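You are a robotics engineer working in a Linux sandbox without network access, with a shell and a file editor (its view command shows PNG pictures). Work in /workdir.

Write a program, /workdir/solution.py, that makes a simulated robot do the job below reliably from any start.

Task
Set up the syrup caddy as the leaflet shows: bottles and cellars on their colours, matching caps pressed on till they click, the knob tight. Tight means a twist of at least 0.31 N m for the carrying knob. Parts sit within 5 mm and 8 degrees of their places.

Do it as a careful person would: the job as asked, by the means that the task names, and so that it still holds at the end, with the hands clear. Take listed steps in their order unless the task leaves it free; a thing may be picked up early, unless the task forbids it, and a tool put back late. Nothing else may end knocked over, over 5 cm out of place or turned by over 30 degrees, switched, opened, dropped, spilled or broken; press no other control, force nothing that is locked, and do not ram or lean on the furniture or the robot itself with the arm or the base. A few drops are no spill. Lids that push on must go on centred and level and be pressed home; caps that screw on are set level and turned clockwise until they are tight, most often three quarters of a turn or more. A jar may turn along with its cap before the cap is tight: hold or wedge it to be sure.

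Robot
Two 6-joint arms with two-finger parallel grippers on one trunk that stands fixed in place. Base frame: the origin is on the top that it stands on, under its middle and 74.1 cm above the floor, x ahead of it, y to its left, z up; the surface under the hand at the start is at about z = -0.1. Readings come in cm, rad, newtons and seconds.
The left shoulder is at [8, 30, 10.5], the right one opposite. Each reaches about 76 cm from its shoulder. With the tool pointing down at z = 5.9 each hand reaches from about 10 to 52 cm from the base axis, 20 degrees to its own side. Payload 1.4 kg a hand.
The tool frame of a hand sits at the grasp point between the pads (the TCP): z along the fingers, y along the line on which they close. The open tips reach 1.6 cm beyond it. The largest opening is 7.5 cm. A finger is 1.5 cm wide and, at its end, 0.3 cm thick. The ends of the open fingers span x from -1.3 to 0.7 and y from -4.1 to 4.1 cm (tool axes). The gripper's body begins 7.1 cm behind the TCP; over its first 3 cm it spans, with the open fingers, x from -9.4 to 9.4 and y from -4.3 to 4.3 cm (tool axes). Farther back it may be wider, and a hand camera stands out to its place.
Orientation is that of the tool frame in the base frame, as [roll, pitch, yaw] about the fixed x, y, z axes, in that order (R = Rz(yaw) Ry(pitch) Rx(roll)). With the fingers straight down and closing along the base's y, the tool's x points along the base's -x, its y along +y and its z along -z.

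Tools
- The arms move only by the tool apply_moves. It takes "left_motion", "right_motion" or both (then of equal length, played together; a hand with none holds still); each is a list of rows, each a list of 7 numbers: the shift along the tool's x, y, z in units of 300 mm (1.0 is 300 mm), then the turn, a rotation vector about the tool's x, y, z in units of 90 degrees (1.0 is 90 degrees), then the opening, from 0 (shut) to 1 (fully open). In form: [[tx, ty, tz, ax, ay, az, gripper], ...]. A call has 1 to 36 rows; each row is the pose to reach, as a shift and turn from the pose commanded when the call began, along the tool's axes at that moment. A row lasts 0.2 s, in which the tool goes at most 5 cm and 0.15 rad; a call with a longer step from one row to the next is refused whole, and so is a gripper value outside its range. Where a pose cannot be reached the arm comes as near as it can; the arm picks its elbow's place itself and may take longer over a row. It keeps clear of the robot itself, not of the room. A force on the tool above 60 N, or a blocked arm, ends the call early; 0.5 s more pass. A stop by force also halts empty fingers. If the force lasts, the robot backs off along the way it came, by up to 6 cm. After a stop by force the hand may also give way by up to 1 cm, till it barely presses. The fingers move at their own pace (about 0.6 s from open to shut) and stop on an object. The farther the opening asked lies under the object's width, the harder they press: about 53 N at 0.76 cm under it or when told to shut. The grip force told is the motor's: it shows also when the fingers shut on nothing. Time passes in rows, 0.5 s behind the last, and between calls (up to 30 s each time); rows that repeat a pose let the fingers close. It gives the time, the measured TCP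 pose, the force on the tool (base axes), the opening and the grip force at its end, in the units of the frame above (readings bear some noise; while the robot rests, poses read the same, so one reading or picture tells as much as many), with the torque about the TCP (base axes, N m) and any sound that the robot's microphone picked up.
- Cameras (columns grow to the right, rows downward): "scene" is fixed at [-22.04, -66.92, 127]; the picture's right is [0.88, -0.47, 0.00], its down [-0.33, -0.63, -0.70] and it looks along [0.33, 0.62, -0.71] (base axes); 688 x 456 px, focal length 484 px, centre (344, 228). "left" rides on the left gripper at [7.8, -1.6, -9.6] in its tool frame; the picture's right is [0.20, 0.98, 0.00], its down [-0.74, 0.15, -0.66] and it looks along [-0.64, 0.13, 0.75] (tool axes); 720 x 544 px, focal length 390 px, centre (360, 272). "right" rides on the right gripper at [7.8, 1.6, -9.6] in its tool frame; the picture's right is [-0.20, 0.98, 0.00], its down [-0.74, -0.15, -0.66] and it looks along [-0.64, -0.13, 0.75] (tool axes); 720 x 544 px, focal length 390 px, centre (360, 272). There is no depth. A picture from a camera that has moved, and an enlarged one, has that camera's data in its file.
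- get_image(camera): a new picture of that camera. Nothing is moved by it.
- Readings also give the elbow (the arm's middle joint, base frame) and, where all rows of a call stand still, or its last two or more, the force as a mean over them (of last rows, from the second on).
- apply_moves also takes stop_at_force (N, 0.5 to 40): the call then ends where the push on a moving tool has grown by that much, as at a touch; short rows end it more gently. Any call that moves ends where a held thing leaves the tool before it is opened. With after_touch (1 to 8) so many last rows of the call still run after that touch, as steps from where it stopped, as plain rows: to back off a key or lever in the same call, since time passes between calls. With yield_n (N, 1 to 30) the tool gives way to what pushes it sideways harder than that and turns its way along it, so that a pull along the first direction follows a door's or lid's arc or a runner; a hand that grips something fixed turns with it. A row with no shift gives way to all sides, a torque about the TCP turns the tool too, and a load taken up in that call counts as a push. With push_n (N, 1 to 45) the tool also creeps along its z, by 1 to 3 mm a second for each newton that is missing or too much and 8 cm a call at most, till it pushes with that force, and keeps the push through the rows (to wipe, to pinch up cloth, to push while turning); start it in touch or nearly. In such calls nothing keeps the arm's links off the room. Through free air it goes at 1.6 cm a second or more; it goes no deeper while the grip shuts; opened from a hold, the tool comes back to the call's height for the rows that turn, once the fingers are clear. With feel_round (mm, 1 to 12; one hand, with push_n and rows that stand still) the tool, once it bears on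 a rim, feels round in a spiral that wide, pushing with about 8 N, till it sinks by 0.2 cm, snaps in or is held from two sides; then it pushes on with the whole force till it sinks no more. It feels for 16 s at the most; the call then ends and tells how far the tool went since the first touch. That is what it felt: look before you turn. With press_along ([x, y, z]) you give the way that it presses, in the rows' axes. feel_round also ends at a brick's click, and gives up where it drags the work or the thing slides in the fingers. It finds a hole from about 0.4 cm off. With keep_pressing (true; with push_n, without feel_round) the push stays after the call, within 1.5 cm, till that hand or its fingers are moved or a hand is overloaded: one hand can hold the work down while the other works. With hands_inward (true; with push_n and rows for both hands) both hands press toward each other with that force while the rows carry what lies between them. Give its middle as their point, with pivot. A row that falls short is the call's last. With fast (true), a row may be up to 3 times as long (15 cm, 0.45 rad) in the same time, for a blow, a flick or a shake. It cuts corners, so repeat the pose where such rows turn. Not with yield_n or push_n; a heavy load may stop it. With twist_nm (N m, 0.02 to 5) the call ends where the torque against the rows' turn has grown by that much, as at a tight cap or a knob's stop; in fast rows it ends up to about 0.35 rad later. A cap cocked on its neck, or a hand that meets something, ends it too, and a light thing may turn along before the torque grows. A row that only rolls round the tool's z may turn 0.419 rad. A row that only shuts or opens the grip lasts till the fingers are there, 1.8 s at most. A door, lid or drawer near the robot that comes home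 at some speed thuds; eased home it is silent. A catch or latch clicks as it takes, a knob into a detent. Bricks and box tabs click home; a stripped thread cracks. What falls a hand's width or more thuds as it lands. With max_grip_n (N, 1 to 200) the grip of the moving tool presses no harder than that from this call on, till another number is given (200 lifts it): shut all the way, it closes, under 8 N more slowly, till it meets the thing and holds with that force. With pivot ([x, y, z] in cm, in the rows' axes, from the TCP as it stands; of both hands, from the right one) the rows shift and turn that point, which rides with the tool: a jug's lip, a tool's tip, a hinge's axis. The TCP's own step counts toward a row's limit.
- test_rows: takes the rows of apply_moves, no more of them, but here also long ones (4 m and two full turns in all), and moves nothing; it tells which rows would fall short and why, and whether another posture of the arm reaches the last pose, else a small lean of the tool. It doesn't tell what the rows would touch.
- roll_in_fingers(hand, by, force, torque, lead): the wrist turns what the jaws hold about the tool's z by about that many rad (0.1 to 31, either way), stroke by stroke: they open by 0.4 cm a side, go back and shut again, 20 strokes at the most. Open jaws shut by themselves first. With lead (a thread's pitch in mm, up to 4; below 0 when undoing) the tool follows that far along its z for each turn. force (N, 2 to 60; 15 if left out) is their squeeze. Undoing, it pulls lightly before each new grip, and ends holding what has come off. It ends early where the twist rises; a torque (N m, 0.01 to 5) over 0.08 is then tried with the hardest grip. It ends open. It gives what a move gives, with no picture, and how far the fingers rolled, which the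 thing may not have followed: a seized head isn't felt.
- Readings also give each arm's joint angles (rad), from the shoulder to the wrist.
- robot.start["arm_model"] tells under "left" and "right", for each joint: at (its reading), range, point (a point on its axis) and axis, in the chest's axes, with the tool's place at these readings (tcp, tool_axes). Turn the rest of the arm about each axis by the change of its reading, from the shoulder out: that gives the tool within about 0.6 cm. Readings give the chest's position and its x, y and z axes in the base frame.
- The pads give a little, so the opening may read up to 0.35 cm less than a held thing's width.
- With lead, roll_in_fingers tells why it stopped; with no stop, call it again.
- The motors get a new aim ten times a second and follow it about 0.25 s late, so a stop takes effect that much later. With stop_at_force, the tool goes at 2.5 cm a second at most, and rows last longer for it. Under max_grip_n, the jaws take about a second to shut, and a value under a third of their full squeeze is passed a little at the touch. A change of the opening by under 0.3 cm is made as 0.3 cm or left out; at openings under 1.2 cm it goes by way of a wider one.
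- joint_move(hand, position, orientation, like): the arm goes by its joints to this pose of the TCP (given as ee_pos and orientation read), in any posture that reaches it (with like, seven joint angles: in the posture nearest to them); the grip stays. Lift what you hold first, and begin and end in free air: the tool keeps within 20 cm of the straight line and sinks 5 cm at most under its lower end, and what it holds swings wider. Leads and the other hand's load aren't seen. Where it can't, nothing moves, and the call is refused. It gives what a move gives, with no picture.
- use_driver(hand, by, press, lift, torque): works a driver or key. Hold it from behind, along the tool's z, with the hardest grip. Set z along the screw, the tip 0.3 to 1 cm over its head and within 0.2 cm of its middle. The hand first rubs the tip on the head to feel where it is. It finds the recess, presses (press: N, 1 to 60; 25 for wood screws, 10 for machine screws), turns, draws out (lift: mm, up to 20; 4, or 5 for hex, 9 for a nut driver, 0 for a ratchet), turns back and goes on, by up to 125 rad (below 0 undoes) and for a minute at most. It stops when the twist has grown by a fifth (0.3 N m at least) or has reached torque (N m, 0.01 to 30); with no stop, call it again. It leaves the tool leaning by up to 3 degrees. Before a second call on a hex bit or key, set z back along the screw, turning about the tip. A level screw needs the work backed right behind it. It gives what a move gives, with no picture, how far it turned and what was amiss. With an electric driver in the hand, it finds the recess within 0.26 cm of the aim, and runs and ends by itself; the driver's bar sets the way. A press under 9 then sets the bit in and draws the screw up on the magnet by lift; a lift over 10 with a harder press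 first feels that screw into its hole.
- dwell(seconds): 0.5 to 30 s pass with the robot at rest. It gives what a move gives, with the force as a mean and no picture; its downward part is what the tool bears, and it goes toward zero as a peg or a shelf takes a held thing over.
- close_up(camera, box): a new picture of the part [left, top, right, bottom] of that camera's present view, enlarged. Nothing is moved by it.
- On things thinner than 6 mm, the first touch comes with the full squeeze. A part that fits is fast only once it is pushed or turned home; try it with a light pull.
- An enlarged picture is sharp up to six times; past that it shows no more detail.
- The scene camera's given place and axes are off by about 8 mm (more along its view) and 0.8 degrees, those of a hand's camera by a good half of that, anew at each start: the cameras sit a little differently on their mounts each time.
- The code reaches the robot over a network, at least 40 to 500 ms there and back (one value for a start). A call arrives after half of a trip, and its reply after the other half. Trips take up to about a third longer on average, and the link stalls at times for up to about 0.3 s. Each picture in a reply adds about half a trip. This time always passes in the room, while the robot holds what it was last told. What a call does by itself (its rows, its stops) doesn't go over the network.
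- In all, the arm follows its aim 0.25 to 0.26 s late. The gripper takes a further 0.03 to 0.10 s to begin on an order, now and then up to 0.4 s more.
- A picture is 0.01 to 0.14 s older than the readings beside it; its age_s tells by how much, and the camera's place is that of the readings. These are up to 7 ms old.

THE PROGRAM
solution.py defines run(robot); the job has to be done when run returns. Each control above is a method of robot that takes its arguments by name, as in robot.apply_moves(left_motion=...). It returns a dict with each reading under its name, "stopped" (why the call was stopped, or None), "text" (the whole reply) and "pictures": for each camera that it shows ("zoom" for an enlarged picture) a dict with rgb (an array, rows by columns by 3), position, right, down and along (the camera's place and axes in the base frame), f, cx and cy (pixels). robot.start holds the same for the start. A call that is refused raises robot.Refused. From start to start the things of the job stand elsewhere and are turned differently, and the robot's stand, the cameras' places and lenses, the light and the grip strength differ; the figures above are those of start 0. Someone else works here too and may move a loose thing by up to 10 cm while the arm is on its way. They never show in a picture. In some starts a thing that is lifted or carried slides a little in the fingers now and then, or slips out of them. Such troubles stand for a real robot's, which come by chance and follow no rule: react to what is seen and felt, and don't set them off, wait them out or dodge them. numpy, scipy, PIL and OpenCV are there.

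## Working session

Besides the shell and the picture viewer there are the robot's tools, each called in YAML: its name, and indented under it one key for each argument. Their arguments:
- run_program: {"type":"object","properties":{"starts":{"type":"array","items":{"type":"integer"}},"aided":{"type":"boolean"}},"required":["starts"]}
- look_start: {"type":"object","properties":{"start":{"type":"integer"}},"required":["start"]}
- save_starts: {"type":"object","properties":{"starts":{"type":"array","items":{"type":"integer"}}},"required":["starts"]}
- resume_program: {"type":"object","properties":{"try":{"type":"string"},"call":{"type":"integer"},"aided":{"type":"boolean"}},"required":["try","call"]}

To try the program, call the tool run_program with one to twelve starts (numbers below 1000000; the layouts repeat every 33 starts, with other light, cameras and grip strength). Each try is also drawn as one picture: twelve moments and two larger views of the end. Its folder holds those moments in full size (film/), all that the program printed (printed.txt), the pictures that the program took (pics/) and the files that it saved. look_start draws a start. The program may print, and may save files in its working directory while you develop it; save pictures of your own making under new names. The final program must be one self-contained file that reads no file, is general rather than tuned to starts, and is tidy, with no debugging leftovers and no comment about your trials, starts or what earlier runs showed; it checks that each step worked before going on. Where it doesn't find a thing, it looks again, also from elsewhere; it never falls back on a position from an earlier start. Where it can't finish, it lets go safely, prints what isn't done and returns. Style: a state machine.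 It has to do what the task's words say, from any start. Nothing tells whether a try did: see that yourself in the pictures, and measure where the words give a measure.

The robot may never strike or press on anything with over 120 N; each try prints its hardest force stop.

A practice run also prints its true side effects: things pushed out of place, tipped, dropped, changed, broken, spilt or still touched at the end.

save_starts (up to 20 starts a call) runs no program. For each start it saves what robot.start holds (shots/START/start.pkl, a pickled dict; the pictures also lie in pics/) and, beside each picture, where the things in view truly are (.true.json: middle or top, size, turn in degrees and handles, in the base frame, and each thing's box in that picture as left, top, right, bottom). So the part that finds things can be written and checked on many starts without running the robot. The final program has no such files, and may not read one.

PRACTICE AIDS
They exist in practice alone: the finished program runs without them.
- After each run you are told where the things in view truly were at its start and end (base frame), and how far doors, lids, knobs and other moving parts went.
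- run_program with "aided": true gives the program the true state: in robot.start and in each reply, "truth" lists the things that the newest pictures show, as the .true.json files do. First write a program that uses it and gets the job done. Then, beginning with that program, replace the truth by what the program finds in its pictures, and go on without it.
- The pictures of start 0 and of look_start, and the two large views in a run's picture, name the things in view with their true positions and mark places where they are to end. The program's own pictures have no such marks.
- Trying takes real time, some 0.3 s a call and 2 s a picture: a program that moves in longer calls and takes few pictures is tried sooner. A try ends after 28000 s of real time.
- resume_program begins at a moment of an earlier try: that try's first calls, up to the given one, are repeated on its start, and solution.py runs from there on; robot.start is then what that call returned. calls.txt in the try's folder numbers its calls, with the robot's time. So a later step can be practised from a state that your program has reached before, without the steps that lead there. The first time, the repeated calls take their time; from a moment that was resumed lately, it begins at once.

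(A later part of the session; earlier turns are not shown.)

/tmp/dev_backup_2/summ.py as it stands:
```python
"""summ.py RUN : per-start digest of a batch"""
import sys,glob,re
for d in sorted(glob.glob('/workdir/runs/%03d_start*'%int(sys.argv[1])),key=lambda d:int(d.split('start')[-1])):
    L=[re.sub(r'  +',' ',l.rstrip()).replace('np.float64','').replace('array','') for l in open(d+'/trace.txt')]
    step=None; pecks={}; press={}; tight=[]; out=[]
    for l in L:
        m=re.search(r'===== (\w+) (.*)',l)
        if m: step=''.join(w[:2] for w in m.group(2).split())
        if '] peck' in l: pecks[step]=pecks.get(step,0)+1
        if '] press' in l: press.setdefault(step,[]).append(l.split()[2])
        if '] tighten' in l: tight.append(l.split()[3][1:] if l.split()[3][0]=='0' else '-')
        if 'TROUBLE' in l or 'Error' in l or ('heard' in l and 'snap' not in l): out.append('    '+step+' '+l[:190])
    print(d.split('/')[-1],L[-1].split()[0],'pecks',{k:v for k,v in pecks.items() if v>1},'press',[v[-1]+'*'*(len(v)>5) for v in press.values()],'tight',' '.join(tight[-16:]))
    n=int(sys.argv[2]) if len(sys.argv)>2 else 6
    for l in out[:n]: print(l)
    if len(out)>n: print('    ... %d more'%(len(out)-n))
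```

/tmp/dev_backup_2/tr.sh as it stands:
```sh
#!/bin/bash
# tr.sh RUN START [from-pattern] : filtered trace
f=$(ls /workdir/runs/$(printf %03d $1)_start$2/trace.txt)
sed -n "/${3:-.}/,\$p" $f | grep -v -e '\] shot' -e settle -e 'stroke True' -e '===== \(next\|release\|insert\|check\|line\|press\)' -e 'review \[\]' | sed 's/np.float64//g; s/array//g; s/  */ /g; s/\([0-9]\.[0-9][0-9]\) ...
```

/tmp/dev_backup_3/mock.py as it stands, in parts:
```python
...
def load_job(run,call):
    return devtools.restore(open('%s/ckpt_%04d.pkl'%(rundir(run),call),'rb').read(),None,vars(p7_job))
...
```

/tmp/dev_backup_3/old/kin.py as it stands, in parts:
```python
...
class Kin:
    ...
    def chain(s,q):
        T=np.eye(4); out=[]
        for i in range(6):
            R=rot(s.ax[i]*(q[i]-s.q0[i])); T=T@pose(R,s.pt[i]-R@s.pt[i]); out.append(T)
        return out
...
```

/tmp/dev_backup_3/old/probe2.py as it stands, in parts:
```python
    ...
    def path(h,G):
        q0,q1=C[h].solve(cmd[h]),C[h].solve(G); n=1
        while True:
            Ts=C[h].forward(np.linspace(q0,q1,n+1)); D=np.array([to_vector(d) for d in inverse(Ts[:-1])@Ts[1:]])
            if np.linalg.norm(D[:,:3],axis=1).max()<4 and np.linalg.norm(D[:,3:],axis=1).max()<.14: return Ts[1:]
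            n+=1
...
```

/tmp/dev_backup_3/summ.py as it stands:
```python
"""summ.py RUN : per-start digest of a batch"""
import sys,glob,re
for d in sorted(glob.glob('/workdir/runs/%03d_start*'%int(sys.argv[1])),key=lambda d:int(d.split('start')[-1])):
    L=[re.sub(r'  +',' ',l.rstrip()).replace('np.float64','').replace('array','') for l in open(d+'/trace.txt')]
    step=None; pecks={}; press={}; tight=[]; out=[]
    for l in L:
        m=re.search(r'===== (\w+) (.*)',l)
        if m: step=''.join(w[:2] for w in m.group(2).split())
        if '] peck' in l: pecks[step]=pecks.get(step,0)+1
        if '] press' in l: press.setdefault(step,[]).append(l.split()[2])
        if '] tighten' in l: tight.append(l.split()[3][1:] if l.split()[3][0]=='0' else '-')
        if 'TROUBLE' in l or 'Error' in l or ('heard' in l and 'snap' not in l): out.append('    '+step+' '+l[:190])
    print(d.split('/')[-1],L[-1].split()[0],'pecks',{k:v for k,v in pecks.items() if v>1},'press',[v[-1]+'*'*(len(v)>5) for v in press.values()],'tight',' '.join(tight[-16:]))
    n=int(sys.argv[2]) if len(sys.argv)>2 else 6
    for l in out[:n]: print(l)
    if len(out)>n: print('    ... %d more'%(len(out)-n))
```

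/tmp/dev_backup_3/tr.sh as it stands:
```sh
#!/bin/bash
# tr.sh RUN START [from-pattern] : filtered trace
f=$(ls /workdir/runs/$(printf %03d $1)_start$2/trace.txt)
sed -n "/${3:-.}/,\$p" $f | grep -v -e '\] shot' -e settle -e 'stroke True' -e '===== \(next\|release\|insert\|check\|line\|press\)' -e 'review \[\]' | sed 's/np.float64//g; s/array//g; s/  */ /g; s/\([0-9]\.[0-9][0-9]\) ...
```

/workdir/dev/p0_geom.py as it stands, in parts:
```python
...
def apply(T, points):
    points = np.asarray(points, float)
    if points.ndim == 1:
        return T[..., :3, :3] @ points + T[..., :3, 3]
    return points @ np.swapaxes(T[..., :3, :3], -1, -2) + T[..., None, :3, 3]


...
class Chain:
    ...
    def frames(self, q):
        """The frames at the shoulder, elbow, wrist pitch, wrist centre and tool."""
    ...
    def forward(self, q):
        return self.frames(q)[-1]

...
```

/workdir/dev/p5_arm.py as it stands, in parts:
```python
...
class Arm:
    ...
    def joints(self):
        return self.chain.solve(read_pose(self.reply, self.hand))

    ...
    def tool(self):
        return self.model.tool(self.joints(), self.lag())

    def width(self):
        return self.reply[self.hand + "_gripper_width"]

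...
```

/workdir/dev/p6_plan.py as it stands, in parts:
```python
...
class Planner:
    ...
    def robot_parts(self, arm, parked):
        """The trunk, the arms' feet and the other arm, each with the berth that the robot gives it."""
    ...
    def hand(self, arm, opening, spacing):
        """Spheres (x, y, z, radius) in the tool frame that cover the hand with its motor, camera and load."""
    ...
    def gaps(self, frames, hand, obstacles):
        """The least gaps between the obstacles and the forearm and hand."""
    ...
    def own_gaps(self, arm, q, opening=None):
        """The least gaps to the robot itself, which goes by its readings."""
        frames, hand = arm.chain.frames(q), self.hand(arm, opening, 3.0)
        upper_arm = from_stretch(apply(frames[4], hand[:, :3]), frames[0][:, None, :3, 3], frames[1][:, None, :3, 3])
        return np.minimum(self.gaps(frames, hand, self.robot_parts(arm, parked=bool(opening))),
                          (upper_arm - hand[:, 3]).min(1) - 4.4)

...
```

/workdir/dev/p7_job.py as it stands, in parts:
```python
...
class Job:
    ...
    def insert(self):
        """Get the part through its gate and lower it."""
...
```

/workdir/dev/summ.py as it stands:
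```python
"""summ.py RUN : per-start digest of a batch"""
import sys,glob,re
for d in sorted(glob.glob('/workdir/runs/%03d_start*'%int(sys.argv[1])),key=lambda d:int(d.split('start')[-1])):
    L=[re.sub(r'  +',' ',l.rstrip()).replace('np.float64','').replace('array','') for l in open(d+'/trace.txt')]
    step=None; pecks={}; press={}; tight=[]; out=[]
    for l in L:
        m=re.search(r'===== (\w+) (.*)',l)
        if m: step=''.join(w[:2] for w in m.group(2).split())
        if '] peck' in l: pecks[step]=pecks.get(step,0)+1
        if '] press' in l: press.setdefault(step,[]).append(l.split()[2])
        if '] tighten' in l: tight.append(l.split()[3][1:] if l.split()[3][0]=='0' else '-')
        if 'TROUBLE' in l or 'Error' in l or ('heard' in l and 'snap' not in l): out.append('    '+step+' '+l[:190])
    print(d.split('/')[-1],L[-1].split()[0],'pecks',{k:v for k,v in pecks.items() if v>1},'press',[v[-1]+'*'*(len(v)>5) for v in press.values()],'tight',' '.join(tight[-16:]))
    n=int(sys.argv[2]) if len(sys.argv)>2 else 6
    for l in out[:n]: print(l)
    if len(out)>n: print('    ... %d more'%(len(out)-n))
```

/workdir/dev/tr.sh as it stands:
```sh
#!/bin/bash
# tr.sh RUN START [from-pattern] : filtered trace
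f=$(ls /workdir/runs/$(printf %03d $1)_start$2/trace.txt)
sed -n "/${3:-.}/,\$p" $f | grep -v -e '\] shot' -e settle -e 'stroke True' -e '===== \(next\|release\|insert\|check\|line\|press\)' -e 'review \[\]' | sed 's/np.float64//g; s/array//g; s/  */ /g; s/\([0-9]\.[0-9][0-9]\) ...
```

```bash
cd /workdir/dev; python summ.py 25 7 | cut -c1-250; ./tr.sh 25 5 "===== tighten" | sed -n 8,30p
```

```text
025_start1 [622|1168|106] pecks {'whce': 2, 'si': 3} press ['42', '42', '34', '42'] tight .30 .34 .36 .39 .38 .36 .38
025_start4 [595|1079|113] pecks {'si': 2} press ['12', '20', '20', '12'] tight .39 .55 .52
025_start5 [495|974|113] pecks {} press [] tight .25 .37 .42 .49 .49 .64
    whce [129|316|74] TROUBLE pick things are not where they were [14.3 34.2 -0.4 89. 0. ]
    whce [139|336|79] TROUBLE pick things are not where they were [14.3 34.2 -0.4 89. 0. ]
    whce [157|382|87] TROUBLE pick things are not where they were [14.3 34.2 -0.4 89. 0. ]
    whce [169|409|92] TROUBLE pick things are not where they were [14.3 34.2 -0.4 89. 0. ]
    kn [473|956|112] heard ['right hand out of reach, approached as far as the arm can: row 7 (row 7: the arm would meet the other arm; short by 0.7 cm and 0.035 rad)']
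    kn [473|956|112] TROUBLE check the right arm fell short [21. 13.4 12.3 87. 0. ]
    kn [475|958|112] heard ['right hand out of reach, approached as far as the arm can: row 1 (row 1: the arm would meet the other arm; short by 0.6 cm and 0.0 rad)']
    ... 21 more
025_start7 [617|1148|123] pecks {'blbo': 2, 'grca': 2} press ['12', '12', '12', '12'] tight .31 .68 .65
    blbo [442|831|82] TROUBLE insert the blue bottle jams on its way in [ 23.9 -14.8 2.2 -52. 9. ]
025_start9 [589|1208|105] pecks {} press ['42', '42', '42', '42'] tight .19 .32 .39 .46 .53 .62
025_start14 [874|1803|204] pecks {'yeca': 9} press ['42', '42*', '42', '42*'] tight .25 .33 .38 .47 .59
    blca [553|1056|105] heard ['stopped in row 10 (right hand): the arm was blocked; the commanded pose is now the measured one']
    blca [553|1056|105] TROUBLE press stopped in row 10 (right hand): the arm was blocked; the commanded pose is now the measured one [ 40.3 -7.1 8.9 -128. 2. ]
    yeca [637|1207|116] TROUBLE press stopped in row 10 (left hand): the arm was blocked; the commanded pose is now the measured one [ 45.8 -6.8 8.6 -87. 1. ]
    yeca [666|1262|118] TROUBLE press the yellow cap did not click [ 45.9 -6.8 8.7 -88. 0. ]
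    yeca [720|1364|121] heard ['stopped in row 7 (right hand): the arm was blocked (hand on something outside); the commanded pose is now the measured one']
    yeca [720|1364|121] TROUBLE press stopped in row 7 (right hand): the arm was blocked (hand on something outside); the commanded pose is now the measured one [ 42.4 -11.2 6.9 -85. 42. ]
    yeca [730|1384|123] TROUBLE pick the fingers did not get the yellow cap [ 42.4 -11.2 6.8 -83. 43. ]
    ... 5 more
025_start16 [914|2054|286] pecks {} press ['27', '34', '42*'] tight .34 .47 .60
    losp [164|382|81] TROUBLE pick things are not where they were [ 37.4 -18. 0.4 -78. 0. ]
    kn [230|540|103] TROUBLE pick things are not where they were [ 39.5 -16.8 0.4 -130. 0. ]
    yeca [684|1390|161] TROUBLE pick things are not where they were [ 24.2 30.2 -0.3 -154. 127. ]
    yeca [714|1466|177] TROUBLE pick the yellow cap was not found [ 24.2 30.2 -0.3 -154. 127. ]
    yeca [741|1547|193] TROUBLE pick the yellow cap was not found [ 24.2 30.2 -0.3 -154. 127. ]
    yeca [770|1632|209] TROUBLE pick the yellow cap was not found [ 24.2 30.2 -0.3 -154. 127. ]
    yeca [799|1714|223] TROUBLE pick the yellow cap was not found [ 24.2 30.2 -0.3 -154. 127. ]
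    ... 4 more
025_start17 [638|1333|121] pecks {'grbo': 2} press ['20', '20', '20', '20'] tight .38 .44 .55 .66
    grbo [422|906|75] TROUBLE insert the green bottle jams on its way in [ 29.8 -2.2 3. -144. 2. ]
    yeca [582|1224|110] heard ['stopped in row 6 (left hand): the held thing left the tool; the commanded pose is now the measured one']
    yeca [582|1224|110] TROUBLE pick stopped in row 6 (left hand): the held thing left the tool; the commanded pose is now the measured one [ 30.5 35.5 -0.3 -85. 0. ]
025_start18 [632|1143|110] pecks {} press ['20', '20', '12'] tight .29 .34 .48 .31 .61 .48
    reca [544|986|101] heard ["right hand out of reach, approached as far as the arm can: row 7 (row 7: the arm would meet the robot's body; short by 0.5 cm and 0.017 rad)"]
    reca [544|986|101] TROUBLE press the right arm fell short [ 16. -26.3 9.5 162. 1. ]
    reca [554|1004|102] heard ["right hand out of reach, approached as far as the arm can: row 6 (row 6: the arm would meet the robot's body; short by 0.5 cm and 0.017 rad)"]
    reca [554|1004|102] TROUBLE press the right arm fell short [ 16. -26.4 9.5 166. 0. ]
    reca [565|1024|103] heard ["right hand out of reach, approached as far as the arm can: row 1 (row 1: the arm would meet the robot's body; short by 0.3 cm and 0.017 rad)"]
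    reca [565|1024|103] TROUBLE press the right arm fell short [ 16. -26.3 9.5 163. 0. ]
    reca [576|1043|104] heard ["right hand out of reach, approached as far as the arm can: row 2 (row 2: the arm would meet the robot's body; short by 0.4 cm and 0.017 rad)"]
    ... 11 more
025_start19 [611|1165|105] pecks {'grbo': 2, 'si': 3} press ['20', '12', '20', '12'] tight .25 .47 .41 .33 .23 .37 .54
025_start36 [607|1112|106] pecks {'blce': 2, 'reca': 2} press ['27', '34', '34', '27'] tight .16 .28 .34 .44 .50 .52
025_start39 [638|1478|108] pecks {} press ['27', '20', '20', '27'] tight .22 .36 .37 .40 .65
    blbo [448|1057|76] heard ['stopped in row 5 (left hand): the held thing left the tool; the commanded pose is now the measured one']
    blbo [448|1057|76] TROUBLE pick stopped in row 5 (left hand): the held thing left the tool; the commanded pose is now the measured one [ 40.2 32.7 0.3 -73. 0. ]
[469|941|111] find caddy [(0.83, [21.0, 13.8])]
[469|941|111] assembly [20.95 13.82] -173.47 [ 21.02 13.4 -0.8 -174. 0. ]
[469|941|112] at green bottle [33.99 39.02 0.47 0. ] [ 27.1 40.4 -0.4 -76. 0. ]
[470|941|112] follow None None
[470|941|112] check False [-0.05 -0.01 0. ] 0.48 [21. 13.4 12.3 87. 0. ] [ 21.02 13.4 -0.8 -174. 0. ]
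[473|956|112] heard ['right hand out of reach, approached as far as the arm can: row 7 (row 7: the arm would meet the other arm; short by 0.7 cm and 0.03 rad)']
[473|956|112] TROUBLE check the right arm fell short [21. 13.4 12.3 87. 0. ]
[473|956|112] ===== recover knob
[475|958|112] heard ['right hand out of reach, approached as far as the arm can: row 1 (row 1: the arm would meet the other arm; short by 0.6 cm and 0.0 rad)']
[475|958|112] TROUBLE recover the right arm fell short [21. 13.4 12.3 87. 0. ]
[475|958|112] ===== recover knob
[477|959|112] heard ['right hand out of reach, approached as far as the arm can: row 1 (row 1: the arm would meet the other arm; short by 0.6 cm and 0.0 rad)']
[477|959|112] TROUBLE recover the right arm fell short [21. 13.4 12.3 87. 0. ]
[477|959|112] ===== recover knob
[479|961|112] heard ['right hand out of reach, approached as far as the arm can: row 1 (row 1: the arm would meet the other arm; short by 0.7 cm and 0.0 rad)']
[479|961|112] TROUBLE recover the right arm fell short [21. 13.4 12.3 87. 0. ]
[479|961|113] ===== recover knob
[481|962|113] heard ['right hand out of reach, approached as far as the arm can: row 1 (row 1: the arm would meet the other arm; short by 0.6 cm and 0.0 rad)']
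[481|962|113] TROUBLE recover the right arm fell short [21. 13.4 12.3 87. 0. ]
[481|962|113] ===== recover knob
[483|964|113] heard ['right hand out of reach, approached as far as the arm can: row 1 (row 1: the arm would meet the other arm; short by 0.6 cm and 0.0 rad)']
[483|964|113] TROUBLE recover the right arm fell short [21. 13.4 12.3 87. 0. ]
[483|964|113] ===== recover knob
```

```bash
cd /workdir/dev; ./tr.sh 25 5 "===== survey" | grep -v "follow\|peck\|down\|in hand\|gripped" | head -100 | cut -c1-230
```

```text
[54|135|12] ===== survey None
[54|135|12] memory 257.03
[54|135|15] find guide plate [(0.88, [39.6, -3.9])]
[54|135|17] find red cap [(0.71, [16.8, 25.1]), (0.58, [34.9, -22.2]), (0.1, [14.7, 51.3]), (0.6, [34.2, -21.0]), (0.08, [16.9, 57.7]), (0.28, [16.7, 24.8]), (0.08, [15.7, 49.9]), (0.07, [16.5, 55.9])
[54|135|18] find yellow cap [(0.76, [18.3, 44.7])]
[54|135|20] find green cap [(0.63, [19.5, 37.5]), (0.15, [19.5, 35.9]), (0.66, [19.5, 37.4]), (0.57, [19.6, 37.7]), (0.57, [19.5, 37.5]), (0.0, [12.1, 42.8]), (0.0, [21.1, 37.4]), (0.0, [37.2, -10.9])
[54|135|22] find blue cap [(0.7, [12.1, 43.0]), (0.07, [13.0, 42.0]), (0.0, [11.6, 41.8]), (0.08, [34.9, 40.4]), (0.0, [13.6, 43.8]), (0.0, [10.7, 43.1]), (0.0, [37.2, -10.9]), (0.0, [34.7, 1.7])]
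[54|135|24] find red bottle [(0.74, [32.2, 46.1])]
[54|135|25] find yellow bottle [(0.81, [35.8, 32.4])]
[54|135|27] find green bottle [(0.71, [27.0, 41.1]), (0.0, [51.7, 2.3]), (0.0, [44.0, -31.0]), (0.0, [49.7, 17.6]), (0.0, [28.1, -30.6]), (0.0, [47.4, 16.6]), (0.0, [26.9, -34.0]), (0.72, [34.0, 39.1]
[54|135|30] find blue bottle [(0.1, [49.5, 7.4]), (0.44, [26.9, 41.0]), (0.0, [51.5, 7.8]), (0.0, [48.1, 21.6]), (0.0, [51.5, 21.2]), (0.2, [14.8, 42.2])]
[54|135|32] find knob [(0.77, [34.1, -21.3])]
[54|135|33] find sign [(0.76, [28.3, -18.7])]
[54|135|35] find short spacer [(0.74, [26.8, -6.5])]
[54|135|38] find long spacer [(0.71, [29.8, -12.1]), (0.18, [44.1, 31.2]), (0.24, [50.5, 2.0]), (0.17, [46.6, 1.3]), (0.17, [29.2, -24.4]), (0.14, [47.8, 17.6]), (0.2, [50.8, 5.1]), (0.11, [15.3, 55.9
[54|135|40] find black cellar [(0.83, [22.6, 30.3])]
[54|135|42] find white cellar [(0.72, [14.1, 34.8]), (0.15, [29.5, -24.7]), (0.46, [27.3, 41.0]), (0.09, [14.0, 45.5]), (0.16, [10.4, 57.7]), (0.19, [51.3, 34.0]), (0.3, [17.0, 28.4]), (0.18, [31.7, 0
[54|135|42] cellars [np.float32(54.35), np.float32(122.20)]
[61|183|52] find blue bottle [(0.1, [49.5, 7.4]), (0.43, [26.9, 40.9]), (0.0, [48.0, 21.4]), (0.0, [16.0, 29.2])]
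[69|209|57] find blue bottle [(0.09, [49.5, 6.8]), (0.57, [26.9, 40.9]), (0.0, [48.0, 21.4])]
[69|209|58] at caddy [ 20.82 13.83 1.22 -172.98] [ 20.9 13.39 -0.8 -173. 0. ]
[69|209|58] at guide plate [ 39.64 -3.88 1.24 100.67] [ 39.7 -4.3 0.5 -79. 0. ]
[69|209|58] at red cap [16.78 25.09 0.43 -0.22] [ 16.9 24.7 -0.4 -73. 0. ]
[69|209|58] at yellow cap [18.27 44.59 0.39 -0.11] [ 18.5 44.1 -0.4 134. 0. ]
[69|209|58] at green cap [19.51 37.41 0.36 0.64] [ 19.7 37. -0.4 -54. 0. ]
[69|209|58] at blue cap [12.08 42.86 0.38 0.05] [ 12.3 42.4 -0.4 -101. 0. ]
[69|209|58] at red bottle [32.2 45.94 0.38 -0.09] [ 32.3 45.4 -0.4 -76. 0. ]
[69|209|58] at yellow bottle [35.74 32.27 0.4 -0.87] [ 35.8 31.8 -0.4 -76. 0. ]
[69|209|58] at green bottle [33.95 39.07 0.38 -0.1 ] [ 27.1 40.4 -0.4 -76. 0. ]
[69|209|58] at blue bottle [26.9 40.88 0.4 0.02] [ 34. 38.6 -0.4 -76. 0. ]
[69|209|58] at knob [ 34.04 -21.15 0.41 -0.11] [ 34.1 -21.5 -0.4 26. 0. ]
[69|209|58] at sign [ 28.26 -18.72 0.38 103.97] [ 28.3 -19.2 -0.4 -76. 0. ]
[69|209|58] at short spacer [26.77 -6.44 0.4 -0.11] [26.9 -6.9 -0.4 54. 0. ]
[69|209|58] at long spacer [ 29.73 -12.1 0.4 -0. ] [ 29.8 -12.5 -0.4 -159. 0. ]
[69|209|58] at black cellar [22.57 30.1 0.4 0.28] [22.7 29.7 -0.4 41. 0. ]
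[69|209|58] at white cellar [14.12 34.59 0.44 0.06] [14.3 34.2 -0.4 89. 0. ]
[69|209|58] ===== pick short spacer
[69|209|61] grasp left rank 0 score -1.23 tilt 24 take -0.38 set -0.61 slide 5.7 False
[71|220|61] hover (92, 0.69) [ 0.05 0.06 0.01 -0. 0. -0. ]
[73|223|62] hover (101, 0.65) [ 0.02 0.01 -0.05 -0. -0. -0. ]
[88|246|63] check False [-0.03 0.03 -0.01] 0.01 [ 20.9 13.5 0.4 -13. 0. ] [ 20.9 13.39 -0.8 -173. 0. ]
[90|251|63] check (55, 0.56) [ 0. 0.02 -0.02] 0.51 [ 20.9 13.5 0.4 -13. 0. ] [ 20.9 13.39 -0.8 -173. 0. ]
[90|251|63] review [('short spacer', 55, 0.56)] 289 0.78
[90|251|63] ===== pick guide plate
[90|251|65] grasp left rank 0 score -0.53 tilt 12 take -0.08 set -0.41 slide 3.9 False
[92|254|65] hover (226, 0.90) [ 0.02 0.02 0.01 -0. 0. -0. ]
[94|256|65] hover (230, 0.93) [-0.01 -0.02 -0.02 0. -0. 0. ]
[108|278|67] check (165, 0.79) [-0. -0.02 -0.02] 0.16 [ 20.9 13.5 3. -173. 0. ] [ 20.9 13.39 -0.8 -173. 0. ]
[108|278|67] ===== pick black cellar
[108|278|69] grasp left rank 0 score -0.51 tilt 0 take -0.01 set -0.32 slide 0.0 False
[110|285|70] hover (141, 0.95) [-0.03 -0.02 0.01 0. -0. 0. ]
[110|285|70] review [('blue bottle', 43, 0.0)] 54 0.78
[112|286|70] hover (140, 0.91) [ 0.02 -0.02 0.02 0. -0. -0. ]
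[112|286|70] review [('blue bottle', 30, 0.0)] 50 0.80
[127|308|72] check (117, 0.84) [0.01 0.03 0.03] 0.37 [ 21.4 9.5 0.4 -24. 0. ] [ 20.9 13.39 -0.8 -173. 0. ]
[127|308|72] ===== pick white cellar
[127|308|73] grasp left rank 1 score -1.79 tilt -4 take -0.57 set -0.48 slide 0.0 False
[129|316|74] hover (139, 0.86) [-0.01 0. 0.02 0. -0. 0. ]
[129|316|74] review [('green bottle', 94, 0.0)] 0 0
[129|316|74] TROUBLE pick things are not where they were [14.3 34.2 -0.4 89. 0. ]
[129|316|74] ===== recover white cellar
[131|318|74] ===== survey white cellar
[131|318|74] memory 425.30
[137|330|76] find green bottle [(0.0, [22.5, 35.3]), (0.0, [47.8, 30.7]), (0.0, [12.1, 31.8]), (0.0, [23.3, 36.7]), (0.57, [33.9, 39.1]), (0.0, [45.1, 30.1]), (0.0, [22.5, 38.0]), (0.0, [18.2, 29.2]),
[137|330|77] at green bottle [33.92 39.07 0.56 0. ] [ 27.1 40.4 -0.4 -76. 0. ]
[137|330|77] ===== pick white cellar
[137|330|78] grasp left rank 0 score -1.85 tilt -8 take -0.46 set -0.51 slide 0.0 False
[139|336|79] hover (139, 0.89) [-0.03 0.02 0.01 -0. -0. 0. ]
[139|336|79] review [('green bottle', 61, 0.0)] 0 0
[139|336|79] TROUBLE pick things are not where they were [14.3 34.2 -0.4 89. 0. ]
[139|336|79] ===== recover white cellar
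[141|339|79] ===== survey white cellar
[141|339|79] memory 425.30
[147|353|81] find green bottle [(0.0, [49.8, 15.6]), (0.0, [47.1, 17.5]), (0.0, [25.2, 43.7]), (0.0, [23.0, 42.3]), (0.0, [44.6, 30.1]), (0.0, [25.5, 21.9]), (0.0, [25.3, 26.0]), (0.0, [48.8, 16.8]), 
[154|370|85] find green bottle [(0.0, [50.3, 16.8]), (0.0, [48.8, 16.8]), (0.0, [46.9, 17.5]), (0.1, [19.7, 34.4]), (0.07, [24.7, 43.0]), (0.59, [33.9, 39.0]), (0.0, [20.6, 55.0]), (0.0, [25.3, 22.1])
[154|370|85] at green bottle [33.96 39.08 0.44 -0.01] [ 27.1 40.4 -0.4 -76. 0. ]
[154|370|85] ===== pick white cellar
[154|370|87] grasp left rank 1 score -3.14 tilt 0 take -1.32 set -1.14 slide 0.0 False
[157|382|87] hover (139, 0.83) [ 0.03 -0.02 -0. 0. 0. 0. ]
[157|382|87] review [('green bottle', 100, 0.0)] 0 0
[157|382|87] TROUBLE pick things are not where they were [14.3 34.2 -0.4 89. 0. ]
[157|382|87] ===== recover white cellar
[159|384|87] ===== survey white cellar
[159|384|87] memory 425.30
[167|403|90] find green bottle [(0.0, [11.4, 36.5]), (0.0, [46.2, 27.7]), (0.0, [47.3, 17.6]), (0.0, [44.9, 29.4]), (0.0, [49.0, 14.4]), (0.64, [33.9, 39.0]), (0.0, [21.1, 34.8]), (0.0, [22.8, 30.6]),
[167|403|90] at green bottle [33.91 39. 0.48 -0.03] [ 27.1 40.4 -0.4 -76. 0. ]
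[167|403|90] ===== pick white cellar
[167|403|91] grasp left rank 0 score -3.15 tilt -8 take -1.30 set -0.97 slide 0.0 False
[169|409|92] hover (139, 0.87) [-0.05 0.01 0.01 0. -0. 0. ]
[169|409|92] review [('green bottle', 61, 0.0)] 0 0
[169|409|92] TROUBLE pick things are not where they were [14.3 34.2 -0.4 89. 0. ]
[169|409|92] ===== recover white cellar
[171|411|92] ===== survey white cellar
[171|411|92] memory 425.30
[178|429|94] find green bottle [(0.0, [47.4, 30.9]), (0.17, [22.8, 42.9]), (0.0, [19.6, 31.8]), (0.0, [26.4, 23.9]), (0.0, [45.6, 30.2]), (0.0, [62.4, 34.6]), (0.79, [33.8, 39.0])]
[178|429|94] at green bottle [33.98 38.99 0.47 0. ] [ 27.1 40.4 -0.4 -76. 0. ]
[178|429|94] ===== pick white cellar
[178|429|96] grasp left rank 1 score -3.76 tilt -20 take -1.01 set -0.31 slide 0.0 False
[181|438|96] hover (138, 0.92) [-0.01 -0.03 0.04 -0. -0. 0. ]
[181|438|96] review [('green bottle', 37, 0.0)] 0 0
```

```bash
cd /tmp/o; cat > x.py <<'EOF'
import sys; sys.path.insert(0,'/workdir/dev')
from mock import *
for run,call,h in (('25:5',473,1),('25:18',544,1),('25:18',565,1)):
    job,_=load_job(run,call); P=job.planner; a=job.arms[h]; o=job.arms[1-h]
    q=a.aim[None]; print(run,a.aim,a.joints(),a.tool()[:3,3],'other',o.aim,o.joints(),o.tool()[:3,3],P.own_gaps(a,q))
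    fr=a.chain.frames(q); hand=P.hand(a,None,3.0)
    print([P.gaps(fr,hand,[ob])[0].round(1) for ob in P.robot_parts(a,False)],[f[0,:3,3] for f in fr],[f[:3,3] for f in o.chain.frames(o.aim)],a.width(),o.width())
    print(apply(fr[4][0],(7.8,1.6,-9.6)),apply(o.chain.forward(o.aim),(7.8,-1.6,-9.6)))
EOF
python x.py; cd /workdir/dev; ./tr.sh 25 18 "===== pick red cap" | grep -v "follow\|in hand" | head -42
```

```text
25:5 [ 1.56  0.52  1.19  1.39  0.28 -1.2 ] [ 1.56  0.52  1.19  1.39  0.28 -1.2 ] [14.88 10.06 14.62] other [ 0.87 -0.44  1.74  1.4   0.    0.  ] [ 0.87 -0.44  1.75  1.4  -0.   -0.  ] [18.16 44.56 23.37] [2.96]
[np.float64(4.0), np.float64(4.0), np.float64(4.0), np.float64(4.0), np.float64(3.0), np.float64(4.0), np.float64(4.0), np.float64(4.0), np.float64(4.0), np.float64(4.0), np.float64(4.0)] [array([  6.02, -27.98,  10.5 ]), array([  6.16, -14.86,  33.41]), array([ 6.44, 10.24, 35.87]), array([ 6.44, 10.54, 28.48]), array([14.94,  9.47, 13.56])] [array([ 7.28, 31.55, 10.5 ]), array([ 0.07, 22.96, 34.4 ]), array([14.25, 39.85, 46.64]), array([16.26, 42.25, 39.93]), array([18.21, 44.57, 23.  ])] 5.09 4.1
[18.69  4.68 24.45] [12.29 35.02 28.4 ]
25:18 [ 0.83 -0.99  2.39  1.37  0.42  0.85] [ 0.83 -0.99  2.39  1.37  0.42  0.85] [ 15.27 -26.31  11.73] other [ 0.17 -0.44  1.74  1.4  -0.   -0.  ] [ 0.19 -0.43  1.73  1.41  0.01  0.01] [24.57 33.35 23.01] [1.68]
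[np.float64(4.0), np.float64(4.0), np.float64(4.0), np.float64(4.0), np.float64(4.0), np.float64(4.0), np.float64(4.0), np.float64(4.0), np.float64(4.0), np.float64(4.0), np.float64(3.0)] [array([  7.37, -28.53,  10.49]), array([ -7.57, -44.74,  25.02]), array([  8.09, -27.74,  35.12]), array([  9.9 , -25.78,  28.22]), array([ 14.85, -25.93,  11.74])] [array([ 7.98, 30.35, 10.49]), array([-3.06, 28.4 , 34.39]), array([18.65, 32.23, 46.64]), array([21.73, 32.77, 39.94]), array([24.72, 33.3 , 23.  ])] 3.6 7.5
[  3.38 -23.31  15.88] [14.04 29.79 28.4 ]
25:18 [ 0.39 -0.86  2.35  1.31  0.09  0.35] [ 0.39 -0.86  2.35  1.31  0.09  0.35] [ 15.51 -26.47  11.57] other [ 0.17 -0.44  1.74  1.4  -0.   -0.  ] [ 0.19 -0.43  1.73  1.41  0.01  0.01] [24.58 33.36 23.01] [0.82]
[np.float64(4.0), np.float64(4.0), np.float64(4.0), np.float64(4.0), np.float64(4.0), np.float64(4.0), np.float64(4.0), np.float64(4.0), np.float64(4.0), np.float64(4.0), np.float64(4.0)] [array([  7.86, -29.23,  10.49]), array([-10.55, -36.89,  27.79]), array([ 11.55, -27.7 ,  35.74]), array([ 13.81, -26.76,  28.76]), array([ 15.29, -26.11,  11.63])] [array([ 7.98, 30.35, 10.49]), array([-3.06, 28.4 , 34.39]), array([18.65, 32.23, 46.64]), array([21.73, 32.77, 39.94]), array([24.72, 33.3 , 23.  ])] 3.63 7.5
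[  4.65 -25.13  18.06] [14.04 29.79 28.4 ]
[526|955|97] ===== pick red cap
[526|955|99] grasp right rank 1 score -2.19 tilt 32 take -0.99 set -0.30 slide 0.0 False
[528|961|99] hover (53, 0.90) [-0.02 -0. -0.01 0. -0. -0. ]
[530|963|99] hover (94, 0.81) [-0.01 -0.03 -0.03 0. -0. 0. ]
[532|966|99] gripped 3.60 3.80 30.60 [-0.1 -0.05 0.01]
[541|982|101] peck 0 [0. 0.] [-0.02 0.08 0.45] [-0.03 -0.06 -0.61] [ 0.7 -0.2 0.4]
[542|983|101] down 0.00 [ 0.02 -0.1 0.04] [-0.5 0.1 1.3]
[544|986|101] heard ["right hand out of reach, approached as far as the arm can: row 7 (row 7: the arm would meet the robot's body; short by 0.5 cm and 0.01 rad)"]
[544|986|101] TROUBLE press the right arm fell short [ 16. -26.3 9.5 162. 1. ]
[544|986|101] ===== recover red cap
[548|992|101] ===== survey red cap
[548|992|101] memory 422.78
[548|992|101] ===== pick red cap
[548|992|101] grasp right rank 0 score -1.01 tilt 20 take -0.42 set -0.42 slide 0.0 False
[550|997|102] hover (95, 0.85) [ 0.04 0. 0.02 0. 0. -0. ]
[552|1001|102] gripped 3.63 3.80 30.80 [-0.01 -0.01 0. ]
[554|1004|102] heard ["right hand out of reach, approached as far as the arm can: row 6 (row 6: the arm would meet the robot's body; short by 0.5 cm and 0.01 rad)"]
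[554|1004|102] TROUBLE press the right arm fell short [ 16. -26.4 9.5 166. 0. ]
[554|1004|102] ===== recover red cap
[558|1013|102] ===== survey red cap
[558|1013|102] memory 422.78
[558|1013|102] ===== pick red cap
[558|1013|103] grasp right rank 0 score -1.49 tilt 20 take -0.50 set -0.81 slide 0.0 False
[560|1016|103] hover (95, 0.75) [-0.02 0.02 -0.06 -0. -0. 0. ]
[562|1020|103] gripped 3.66 3.80 30.20 [-0.13 0. 0.11]
[564|1023|103] press 12 [-0.14 -0.15 0.11] [-0.19 0.11 -0.27] [-1.6 0. 14.8] 3.63
[565|1024|103] heard ["right hand out of reach, approached as far as the arm can: row 1 (row 1: the arm would meet the robot's body; short by 0.3 cm and 0.01 rad)"]
[565|1024|103] TROUBLE press the right arm fell short [ 16. -26.3 9.5 163. 0. ]
[565|1024|103] ===== recover red cap
[569|1030|103] ===== survey red cap
[569|1030|103] memory 422.78
[569|1030|103] ===== pick red cap
[569|1030|104] grasp right rank 1 score -2.25 tilt 16 take -0.82 set -0.82 slide 0.0 False
[571|1035|104] hover (95, 0.84) [ 0.03 0. 0.01 0. -0. 0. ]
[573|1039|104] gripped 3.60 3.80 30.50 [ 0.01 -0.04 -0. ]
[575|1042|104] press 12 [-0.05 -0.14 -0.04] [-0.33 0.41 0.19] [0.2 0.9 9.4] 3.60
[576|1043|104] heard ["right hand out of reach, approached as far as the arm can: row 2 (row 2: the arm would meet the robot's body; short by 0.4 cm and 0.01 rad)"]
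[576|1043|104] TROUBLE press the right arm fell short [ 16. -26.4 9.5 162. 0. ]
[576|1043|104] ===== recover red cap
[580|1050|104] ===== survey red cap
[580|1050|104] memory 422.78
[580|1050|104] ===== pick red cap
```

```bash
cd /workdir/dev; W=190 ./tr.sh 25 14 "===== pick green cap" | grep -v "follow\|in hand\|hover\|memory\|=====" | head -100
```

```text
[500|957|98] grasp left rank 0 score -0.58 tilt 12 take -0.35 set -0.19 slide 0.0 False
[509|975|99] gripped 3.72 3.80 29.00 [-0.06 0.03 -0.07]
[512|981|100] SLID
[518|990|101] peck 0 [0. 0.] [-0.02 0.02 0.52] [-0.09 -0.08 -0.59] [ 1.9 -1. 0.4]
[519|991|101] down 0.00 [-0.05 -0.04 0.1 ] [ 0.8 -1.2 2. ]
[521|994|101] press 12 [-0.16 0.02 -0.18] [0.23 0.53 0. ] [-2.3 0.8 10.6] 3.69
[522|996|101] press 20 [-0.27 0.03 -0.29] [ 0.48 0.67 -0.26] [ 0.7 -0.8 18. ] 3.69
[523|998|101] press 27 [-0.45 0.18 -0.56] [ 0.95 1.3 -0.27] [-0.4 -0.7 24.2] 3.69
[524|999|101] press 34 [-0.52 0.26 -1.08] [ 1.38 1.69 -0.16] [ 0. -0.7 29.6] 3.69
[525|1001|101] heard ['heard: snap']
[525|1001|101] press 42 [-0.59 0.16 -1.3 ] [ 1.48 2.08 -0.29] [ 1.4 -1.4 35.1] 3.69
[529|1007|102] check (95, 0.78) [-0.02 -0.01 0. ] 0.38 [ 38.3 4.7 8.7 -140. 0. ] [42.19 -1.1 -0.9 97. 0. ]
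[529|1007|102] review [('yellow bottle', 32, 0.52)] 756 0.81
[529|1007|103] grasp right rank 0 score -1.19 tilt 40 take -0.49 set -0.17 slide 0.0 False
[537|1026|104] gripped 3.64 3.80 29.50 [-0.04 -0. -0.06]
[540|1031|105] review [('red bottle', 75, 0.55)] 418 0.80
[543|1035|105] review [('red bottle', 66, 0.59)] 427 0.84
[547|1042|105] peck 0 [0. 0.] [-0.09 0.08 0.19] [ 0.02 -0.08 -0.41] [0.1 0.3 0.5]
[548|1043|105] down 0.00 [0.04 0.01 0.24] [ 0.7 -0.3 0.6]
[550|1048|105] press 12 [-0.16 -0.01 -0.14] [-0.2 0.55 0.18] [ 0.1 -0.4 13. ] 3.59
[551|1051|105] press 20 [-0.42 -0.03 -0.54] [-0.72 1.17 0.2 ] [ 0.3 0.2 17.5] 3.59
[552|1053|105] press 27 [-0.62 -0.13 -1.05] [-1.24 2.05 0.38] [ 1.1 0.3 24.6] 3.59
[553|1056|105] heard ['stopped in row 10 (right hand): the arm was blocked; the commanded pose is now the measured one']
[553|1056|105] TROUBLE press stopped in row 10 (right hand): the arm was blocked; the commanded pose is now the measured one [ 40.3 -7.1 8.9 -128. 2. ]
[557|1063|106] grasp right rank 0 score -0.44 tilt 12 take -0.18 set -0.22 slide 0.0 False
[559|1068|106] renewed blue bottle [ 0.32 -0.24 0.01] 0.85
[561|1072|107] gripped 3.64 3.80 28.80 [ 0.05 -0.11 -0.16]
[563|1076|107] press 12 [ 0.01 -0.23 -0.09] [-0.24 0.19 -0.18] [-0.2 0.8 10.6] 3.59
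[564|1077|107] press 20 [ 0. -0.18 -0.18] [-0.31 0.47 -0.14] [-1.5 -0.1 17.5] 3.59
[565|1078|107] press 27 [-0.14 -0.27 -0.42] [-0.5 0.87 -0.21] [-1.4 -0.8 24.7] 3.59
[566|1080|107] press 34 [-0.2 -0.23 -0.89] [-0.47 1.61 -0.12] [ 0.2 -2. 30.7] 3.59
[567|1082|107] heard ['heard: snap']
[567|1082|107] press 42 [-0.29 -0.2 -1.04] [-0.53 1.88 -0.07] [-1.4 -0.9 37.5] 3.59
[571|1087|108] check (97, 0.71) [0. 0.01 0.02] 0.23 [ 40. -7.2 8.7 -128. 0. ] [42.19 -1.1 -0.9 97. 0. ]
[571|1087|109] grasp left rank 1 score -1.46 tilt 20 take -0.47 set -0.31 slide 0.0 False
[574|1099|110] review [('yellow bottle', 43, 0.54)] 432 0.81
[580|1108|110] gripped 3.72 3.80 28.60 [ 0.03 0.06 -0.02]
[590|1123|112] peck 0 [0. 0.] [ 0.05 -0.02 0.45] [-0.06 0.03 -0.73] [ 2.1 -0.9 0. ]
[591|1124|112] down 0.00 [-0.05 -0.05 0.05] [ 2.1 -0.3 3.9]
[593|1128|112] press 12 [-0.22 -0.02 -0.24] [ 0.62 0.23 -0.29] [ 0.4 -0.2 11.5] 3.69
[594|1130|112] press 20 [-0.32 0.07 -0.43] [ 1.12 0.53 -0.34] [ 2.7 -0.3 19.4] 3.69
[595|1132|112] press 27 [-0.5 0.05 -0.82] [ 1.59 0.99 -0.39] [ 0.1 -0.2 23.5] 3.69
[596|1134|112] press 34 [-0.56 0.12 -1.34] [ 2.27 1.39 -0.47] [ 1.8 -1.2 30.5] 3.69
[597|1136|112] heard ['heard: snap']
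[597|1136|112] press 42 [-0.58 0.16 -1.59] [ 2.47 1.58 -0.56] [ 0.8 -0.8 36.9] 3.69
[601|1142|113] check (94, 0.74) [-0.01 -0. -0.02] 0.29 [ 44.5 5.1 8.7 -63. 0. ] [42.19 -1.1 -0.9 97. 0. ]
[601|1142|114] grasp left rank 0 score -1.34 tilt 28 take -0.59 set -0.42 slide 0.0 False
[608|1154|114] gripped 3.72 3.80 29.50 [-0.02 -0.15 0.01]
[614|1165|116] review [('knob', 93, 0.38)] 228 0.63
[618|1172|116] peck 0 [0. 0.] [-0.04 -0.02 0.38] [ 0.08 -0.17 -0.1 ] [ 3.4 -2.1 4.1]
[622|1178|116] peck 1 [-0.05 0.04] [-0.01 0.02 0.12] [-0.01 -0.07 -0.24] [ 0.8 -1.1 -0.1]
[626|1184|116] peck 2 [ 0.01 -0.09] [-0.15 -0.04 0. ] [ 0.15 -0.15 -0.16] [ 0.7 -0.3 1.1]
[630|1190|116] peck 3 [0.07 0.09] [0.03 0.07 0.46] [ 0.06 0.04 -0.72] [ 1.5 -1. 0.2]
[631|1192|116] down 0.00 [ 0.04 -0.09 0.05] [ 1.2 -1.1 1.6]
[633|1197|116] press 12 [-0.43 -0.03 -0.4 ] [ 0.53 0.24 -0.38] [-2.3 1. 10.8] 3.69
[634|1199|116] press 20 [-0.58 -0.07 -0.68] [ 1.06 0.68 -0.28] [-0.4 0.5 18.3] 3.69
[635|1202|116] press 27 [-0.74 0.05 -1.23] [ 1.62 1.29 -0.38] [ 2. -0.8 25.5] 3.69
[636|1204|116] press 34 [-0.83 0.11 -1.78] [ 2.16 1.61 -0.31] [ 2.2 -1.8 30.6] 3.69
[637|1207|116] heard ['heard: snap', 'stopped in row 10 (left hand): the arm was blocked; the commanded pose is now the measured one']
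[637|1207|116] TROUBLE press stopped in row 10 (left hand): the arm was blocked; the commanded pose is now the measured one [ 45.8 -6.8 8.6 -87. 1. ]
[641|1215|117] grasp right rank 0 score -1.24 tilt 24 take -0.49 set -0.49 slide 0.0 False
[643|1220|118] review [('knob', 32, 0.5)] 437 0.81
[646|1225|118] gripped 3.69 3.80 29.00 [-0.06 0.08 0.03]
[648|1229|118] press 12 [-0.11 -0.01 -0.29] [-0.25 0.45 0.18] [-1.9 -1. 10. ] 3.69
[649|1231|118] press 20 [-0.15 0.01 -0.41] [-0.41 0.62 0.28] [-0.2 0. 19.7] 3.69
[650|1233|118] press 27 [-0.35 -0.04 -0.67] [-0.67 1.29 0.17] [-0.7 -0.2 25.1] 3.69
[651|1234|118] press 34 [-0.52 0. -1.22] [-1.14 2.16 0.36] [-2.4 -1. 29.8] 3.69
[652|1236|118] press 42 [-0.52 -0.17 -1.3 ] [-1.14 2.16 0.19] [-1.8 -0.8 37.4] 3.69
[653|1238|118] press 49 [-0.56 -0.18 -1.4 ] [-1.18 2.33 0.19] [ 0.5 0.6 45.3] 3.69
[659|1249|118] press 12 [-0.13 -0.02 0.07] [-0.14 0.05 0.23] [ 1.4 0.4 13.4] 2.18
[660|1251|118] press 20 [-0.14 -0.17 -0.07] [-0.29 0.42 0.11] [-0.9 -1.6 19.5] 2.18
[661|1252|118] press 27 [-0.37 -0.12 -0.53] [-0.71 1.37 0.12] [-1.6 -1.6 24.5] 2.18
[662|1254|118] press 34 [-0.48 -0.07 -0.86] [-0.86 1.76 0.11] [ 0.8 -0.1 31.7] 2.18
[663|1256|118] press 42 [-0.43 -0.31 -1.01] [-1.01 1.98 -0.11] [-1. -0.7 39. ] 2.18
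[664|1257|118] press 49 [-0.55 -0.21 -1.08] [-1.12 2.24 0.14] [-1.6 -1.4 44.9] 2.16
[666|1262|118] TROUBLE press the yellow cap did not click [ 45.9 -6.8 8.7 -88. 0. ]
[668|1264|119] grasp right rank 0 score -1.51 tilt 40 take -0.39 set -0.58 slide 0.0 False
[674|1276|119] gripped 3.72 3.80 24.90 [-0.16 -0.03 -0.23]
[677|1280|120] review [('yellow bottle', 65, 0.0)] 267 0.60
[680|1286|121] review [('yellow bottle', 67, 0.1)] 375 0.71
[684|1294|121] peck 0 [0. 0.] [0.38 0.29 1.51] [0.3 0.32 1.4 ] [-2.4 -0.9 17.7]
[688|1300|121] peck 1 [-0.05 0.04] [0.3 0.4 1.13] [0.24 0.32 0.6 ] [-3.3 -1.8 26.1]
[692|1307|121] peck 2 [ 0.01 -0.09] [0.28 0.24 0.65] [0.21 0.18 0.53] [-3.8 0. 25.8]
[696|1314|121] peck 3 [0.07 0.09] [0.37 0.27 0.91] [0.28 0.27 0.51] [-1.6 -0.1 27.3]
[700|1325|121] peck 4 [-0.13 -0.02] [-2.83 -1.5 -0.41] [-2.74 -1.61 -0.89] [-7. -5.1 25.8]
[701|1326|121] down 0.00 [-2.7 -1.6 0.22] [-7.9 -5.6 30. ]
[703|1329|121] press 12 [-2.64 -1.63 0.7 ] [-2.31 5.18 -0.85] [-6.7 -2.8 16.8] 3.77
[704|1331|121] press 20 [-3.01 -1.93 -0.24] [-3.54 6.43 -0.76] [-3.4 -3.5 24.7] 3.77
[705|1333|121] press 27 [-3.2 -2.03 -0.75] [-4.15 7.27 -0.26] [-2.8 -3.4 28.4] 3.77
[706|1335|121] press 34 [-3.23 -2.17 -0.93] [-4.2 8.03 -0.01] [-4.7 -5.6 35.1] 3.77
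[707|1338|121] press 42 [-3.43 -2.4 -1.08] [-4.37 8.68 0.25] [-1.1 -5.1 41.8] 3.74
[708|1340|121] press 49 [-3.42 -3.14 -1.73] [-6.01 9.4 -0.95] [-0.3 -4. 47.3] 3.64
[715|1353|121] press 12 [-0.63 -0.24 -0.95] [-1.18 1.67 0.33] [ 0.7 0.7 11. ] 2.21
[716|1356|121] press 20 [-0.7 -0.4 -1.09] [-1.58 2.3 0.32] [-0.9 0.8 17.8] 2.21
[717|1358|121] press 27 [-0.94 -0.53 -1.38] [-2.03 2.96 0.36] [ 0.2 -0.2 23.8] 2.21
[718|1360|121] press 34 [-1.07 -0.56 -1.92] [-2.6 3.52 0.49] [-1. 0.3 28.5] 2.21
[719|1362|121] press 42 [-1.17 -0.61 -2.05] [-3.01 3.61 0.63] [ 0.8 -0.1 36.6] 2.21
[720|1364|121] heard ['stopped in row 7 (right hand): the arm was blocked (hand on something outside); the commanded pose is now the measured one']
[720|1364|121] TROUBLE press stopped in row 7 (right hand): the arm was blocked (hand on something outside); the commanded pose is now the measured one [ 42.4 -11.2 6.9 -85. 42. ]
[724|1371|122] grasp right rank 0 score -2.02 tilt 52 take -0.63 set -0.64 slide 0.0 False
```

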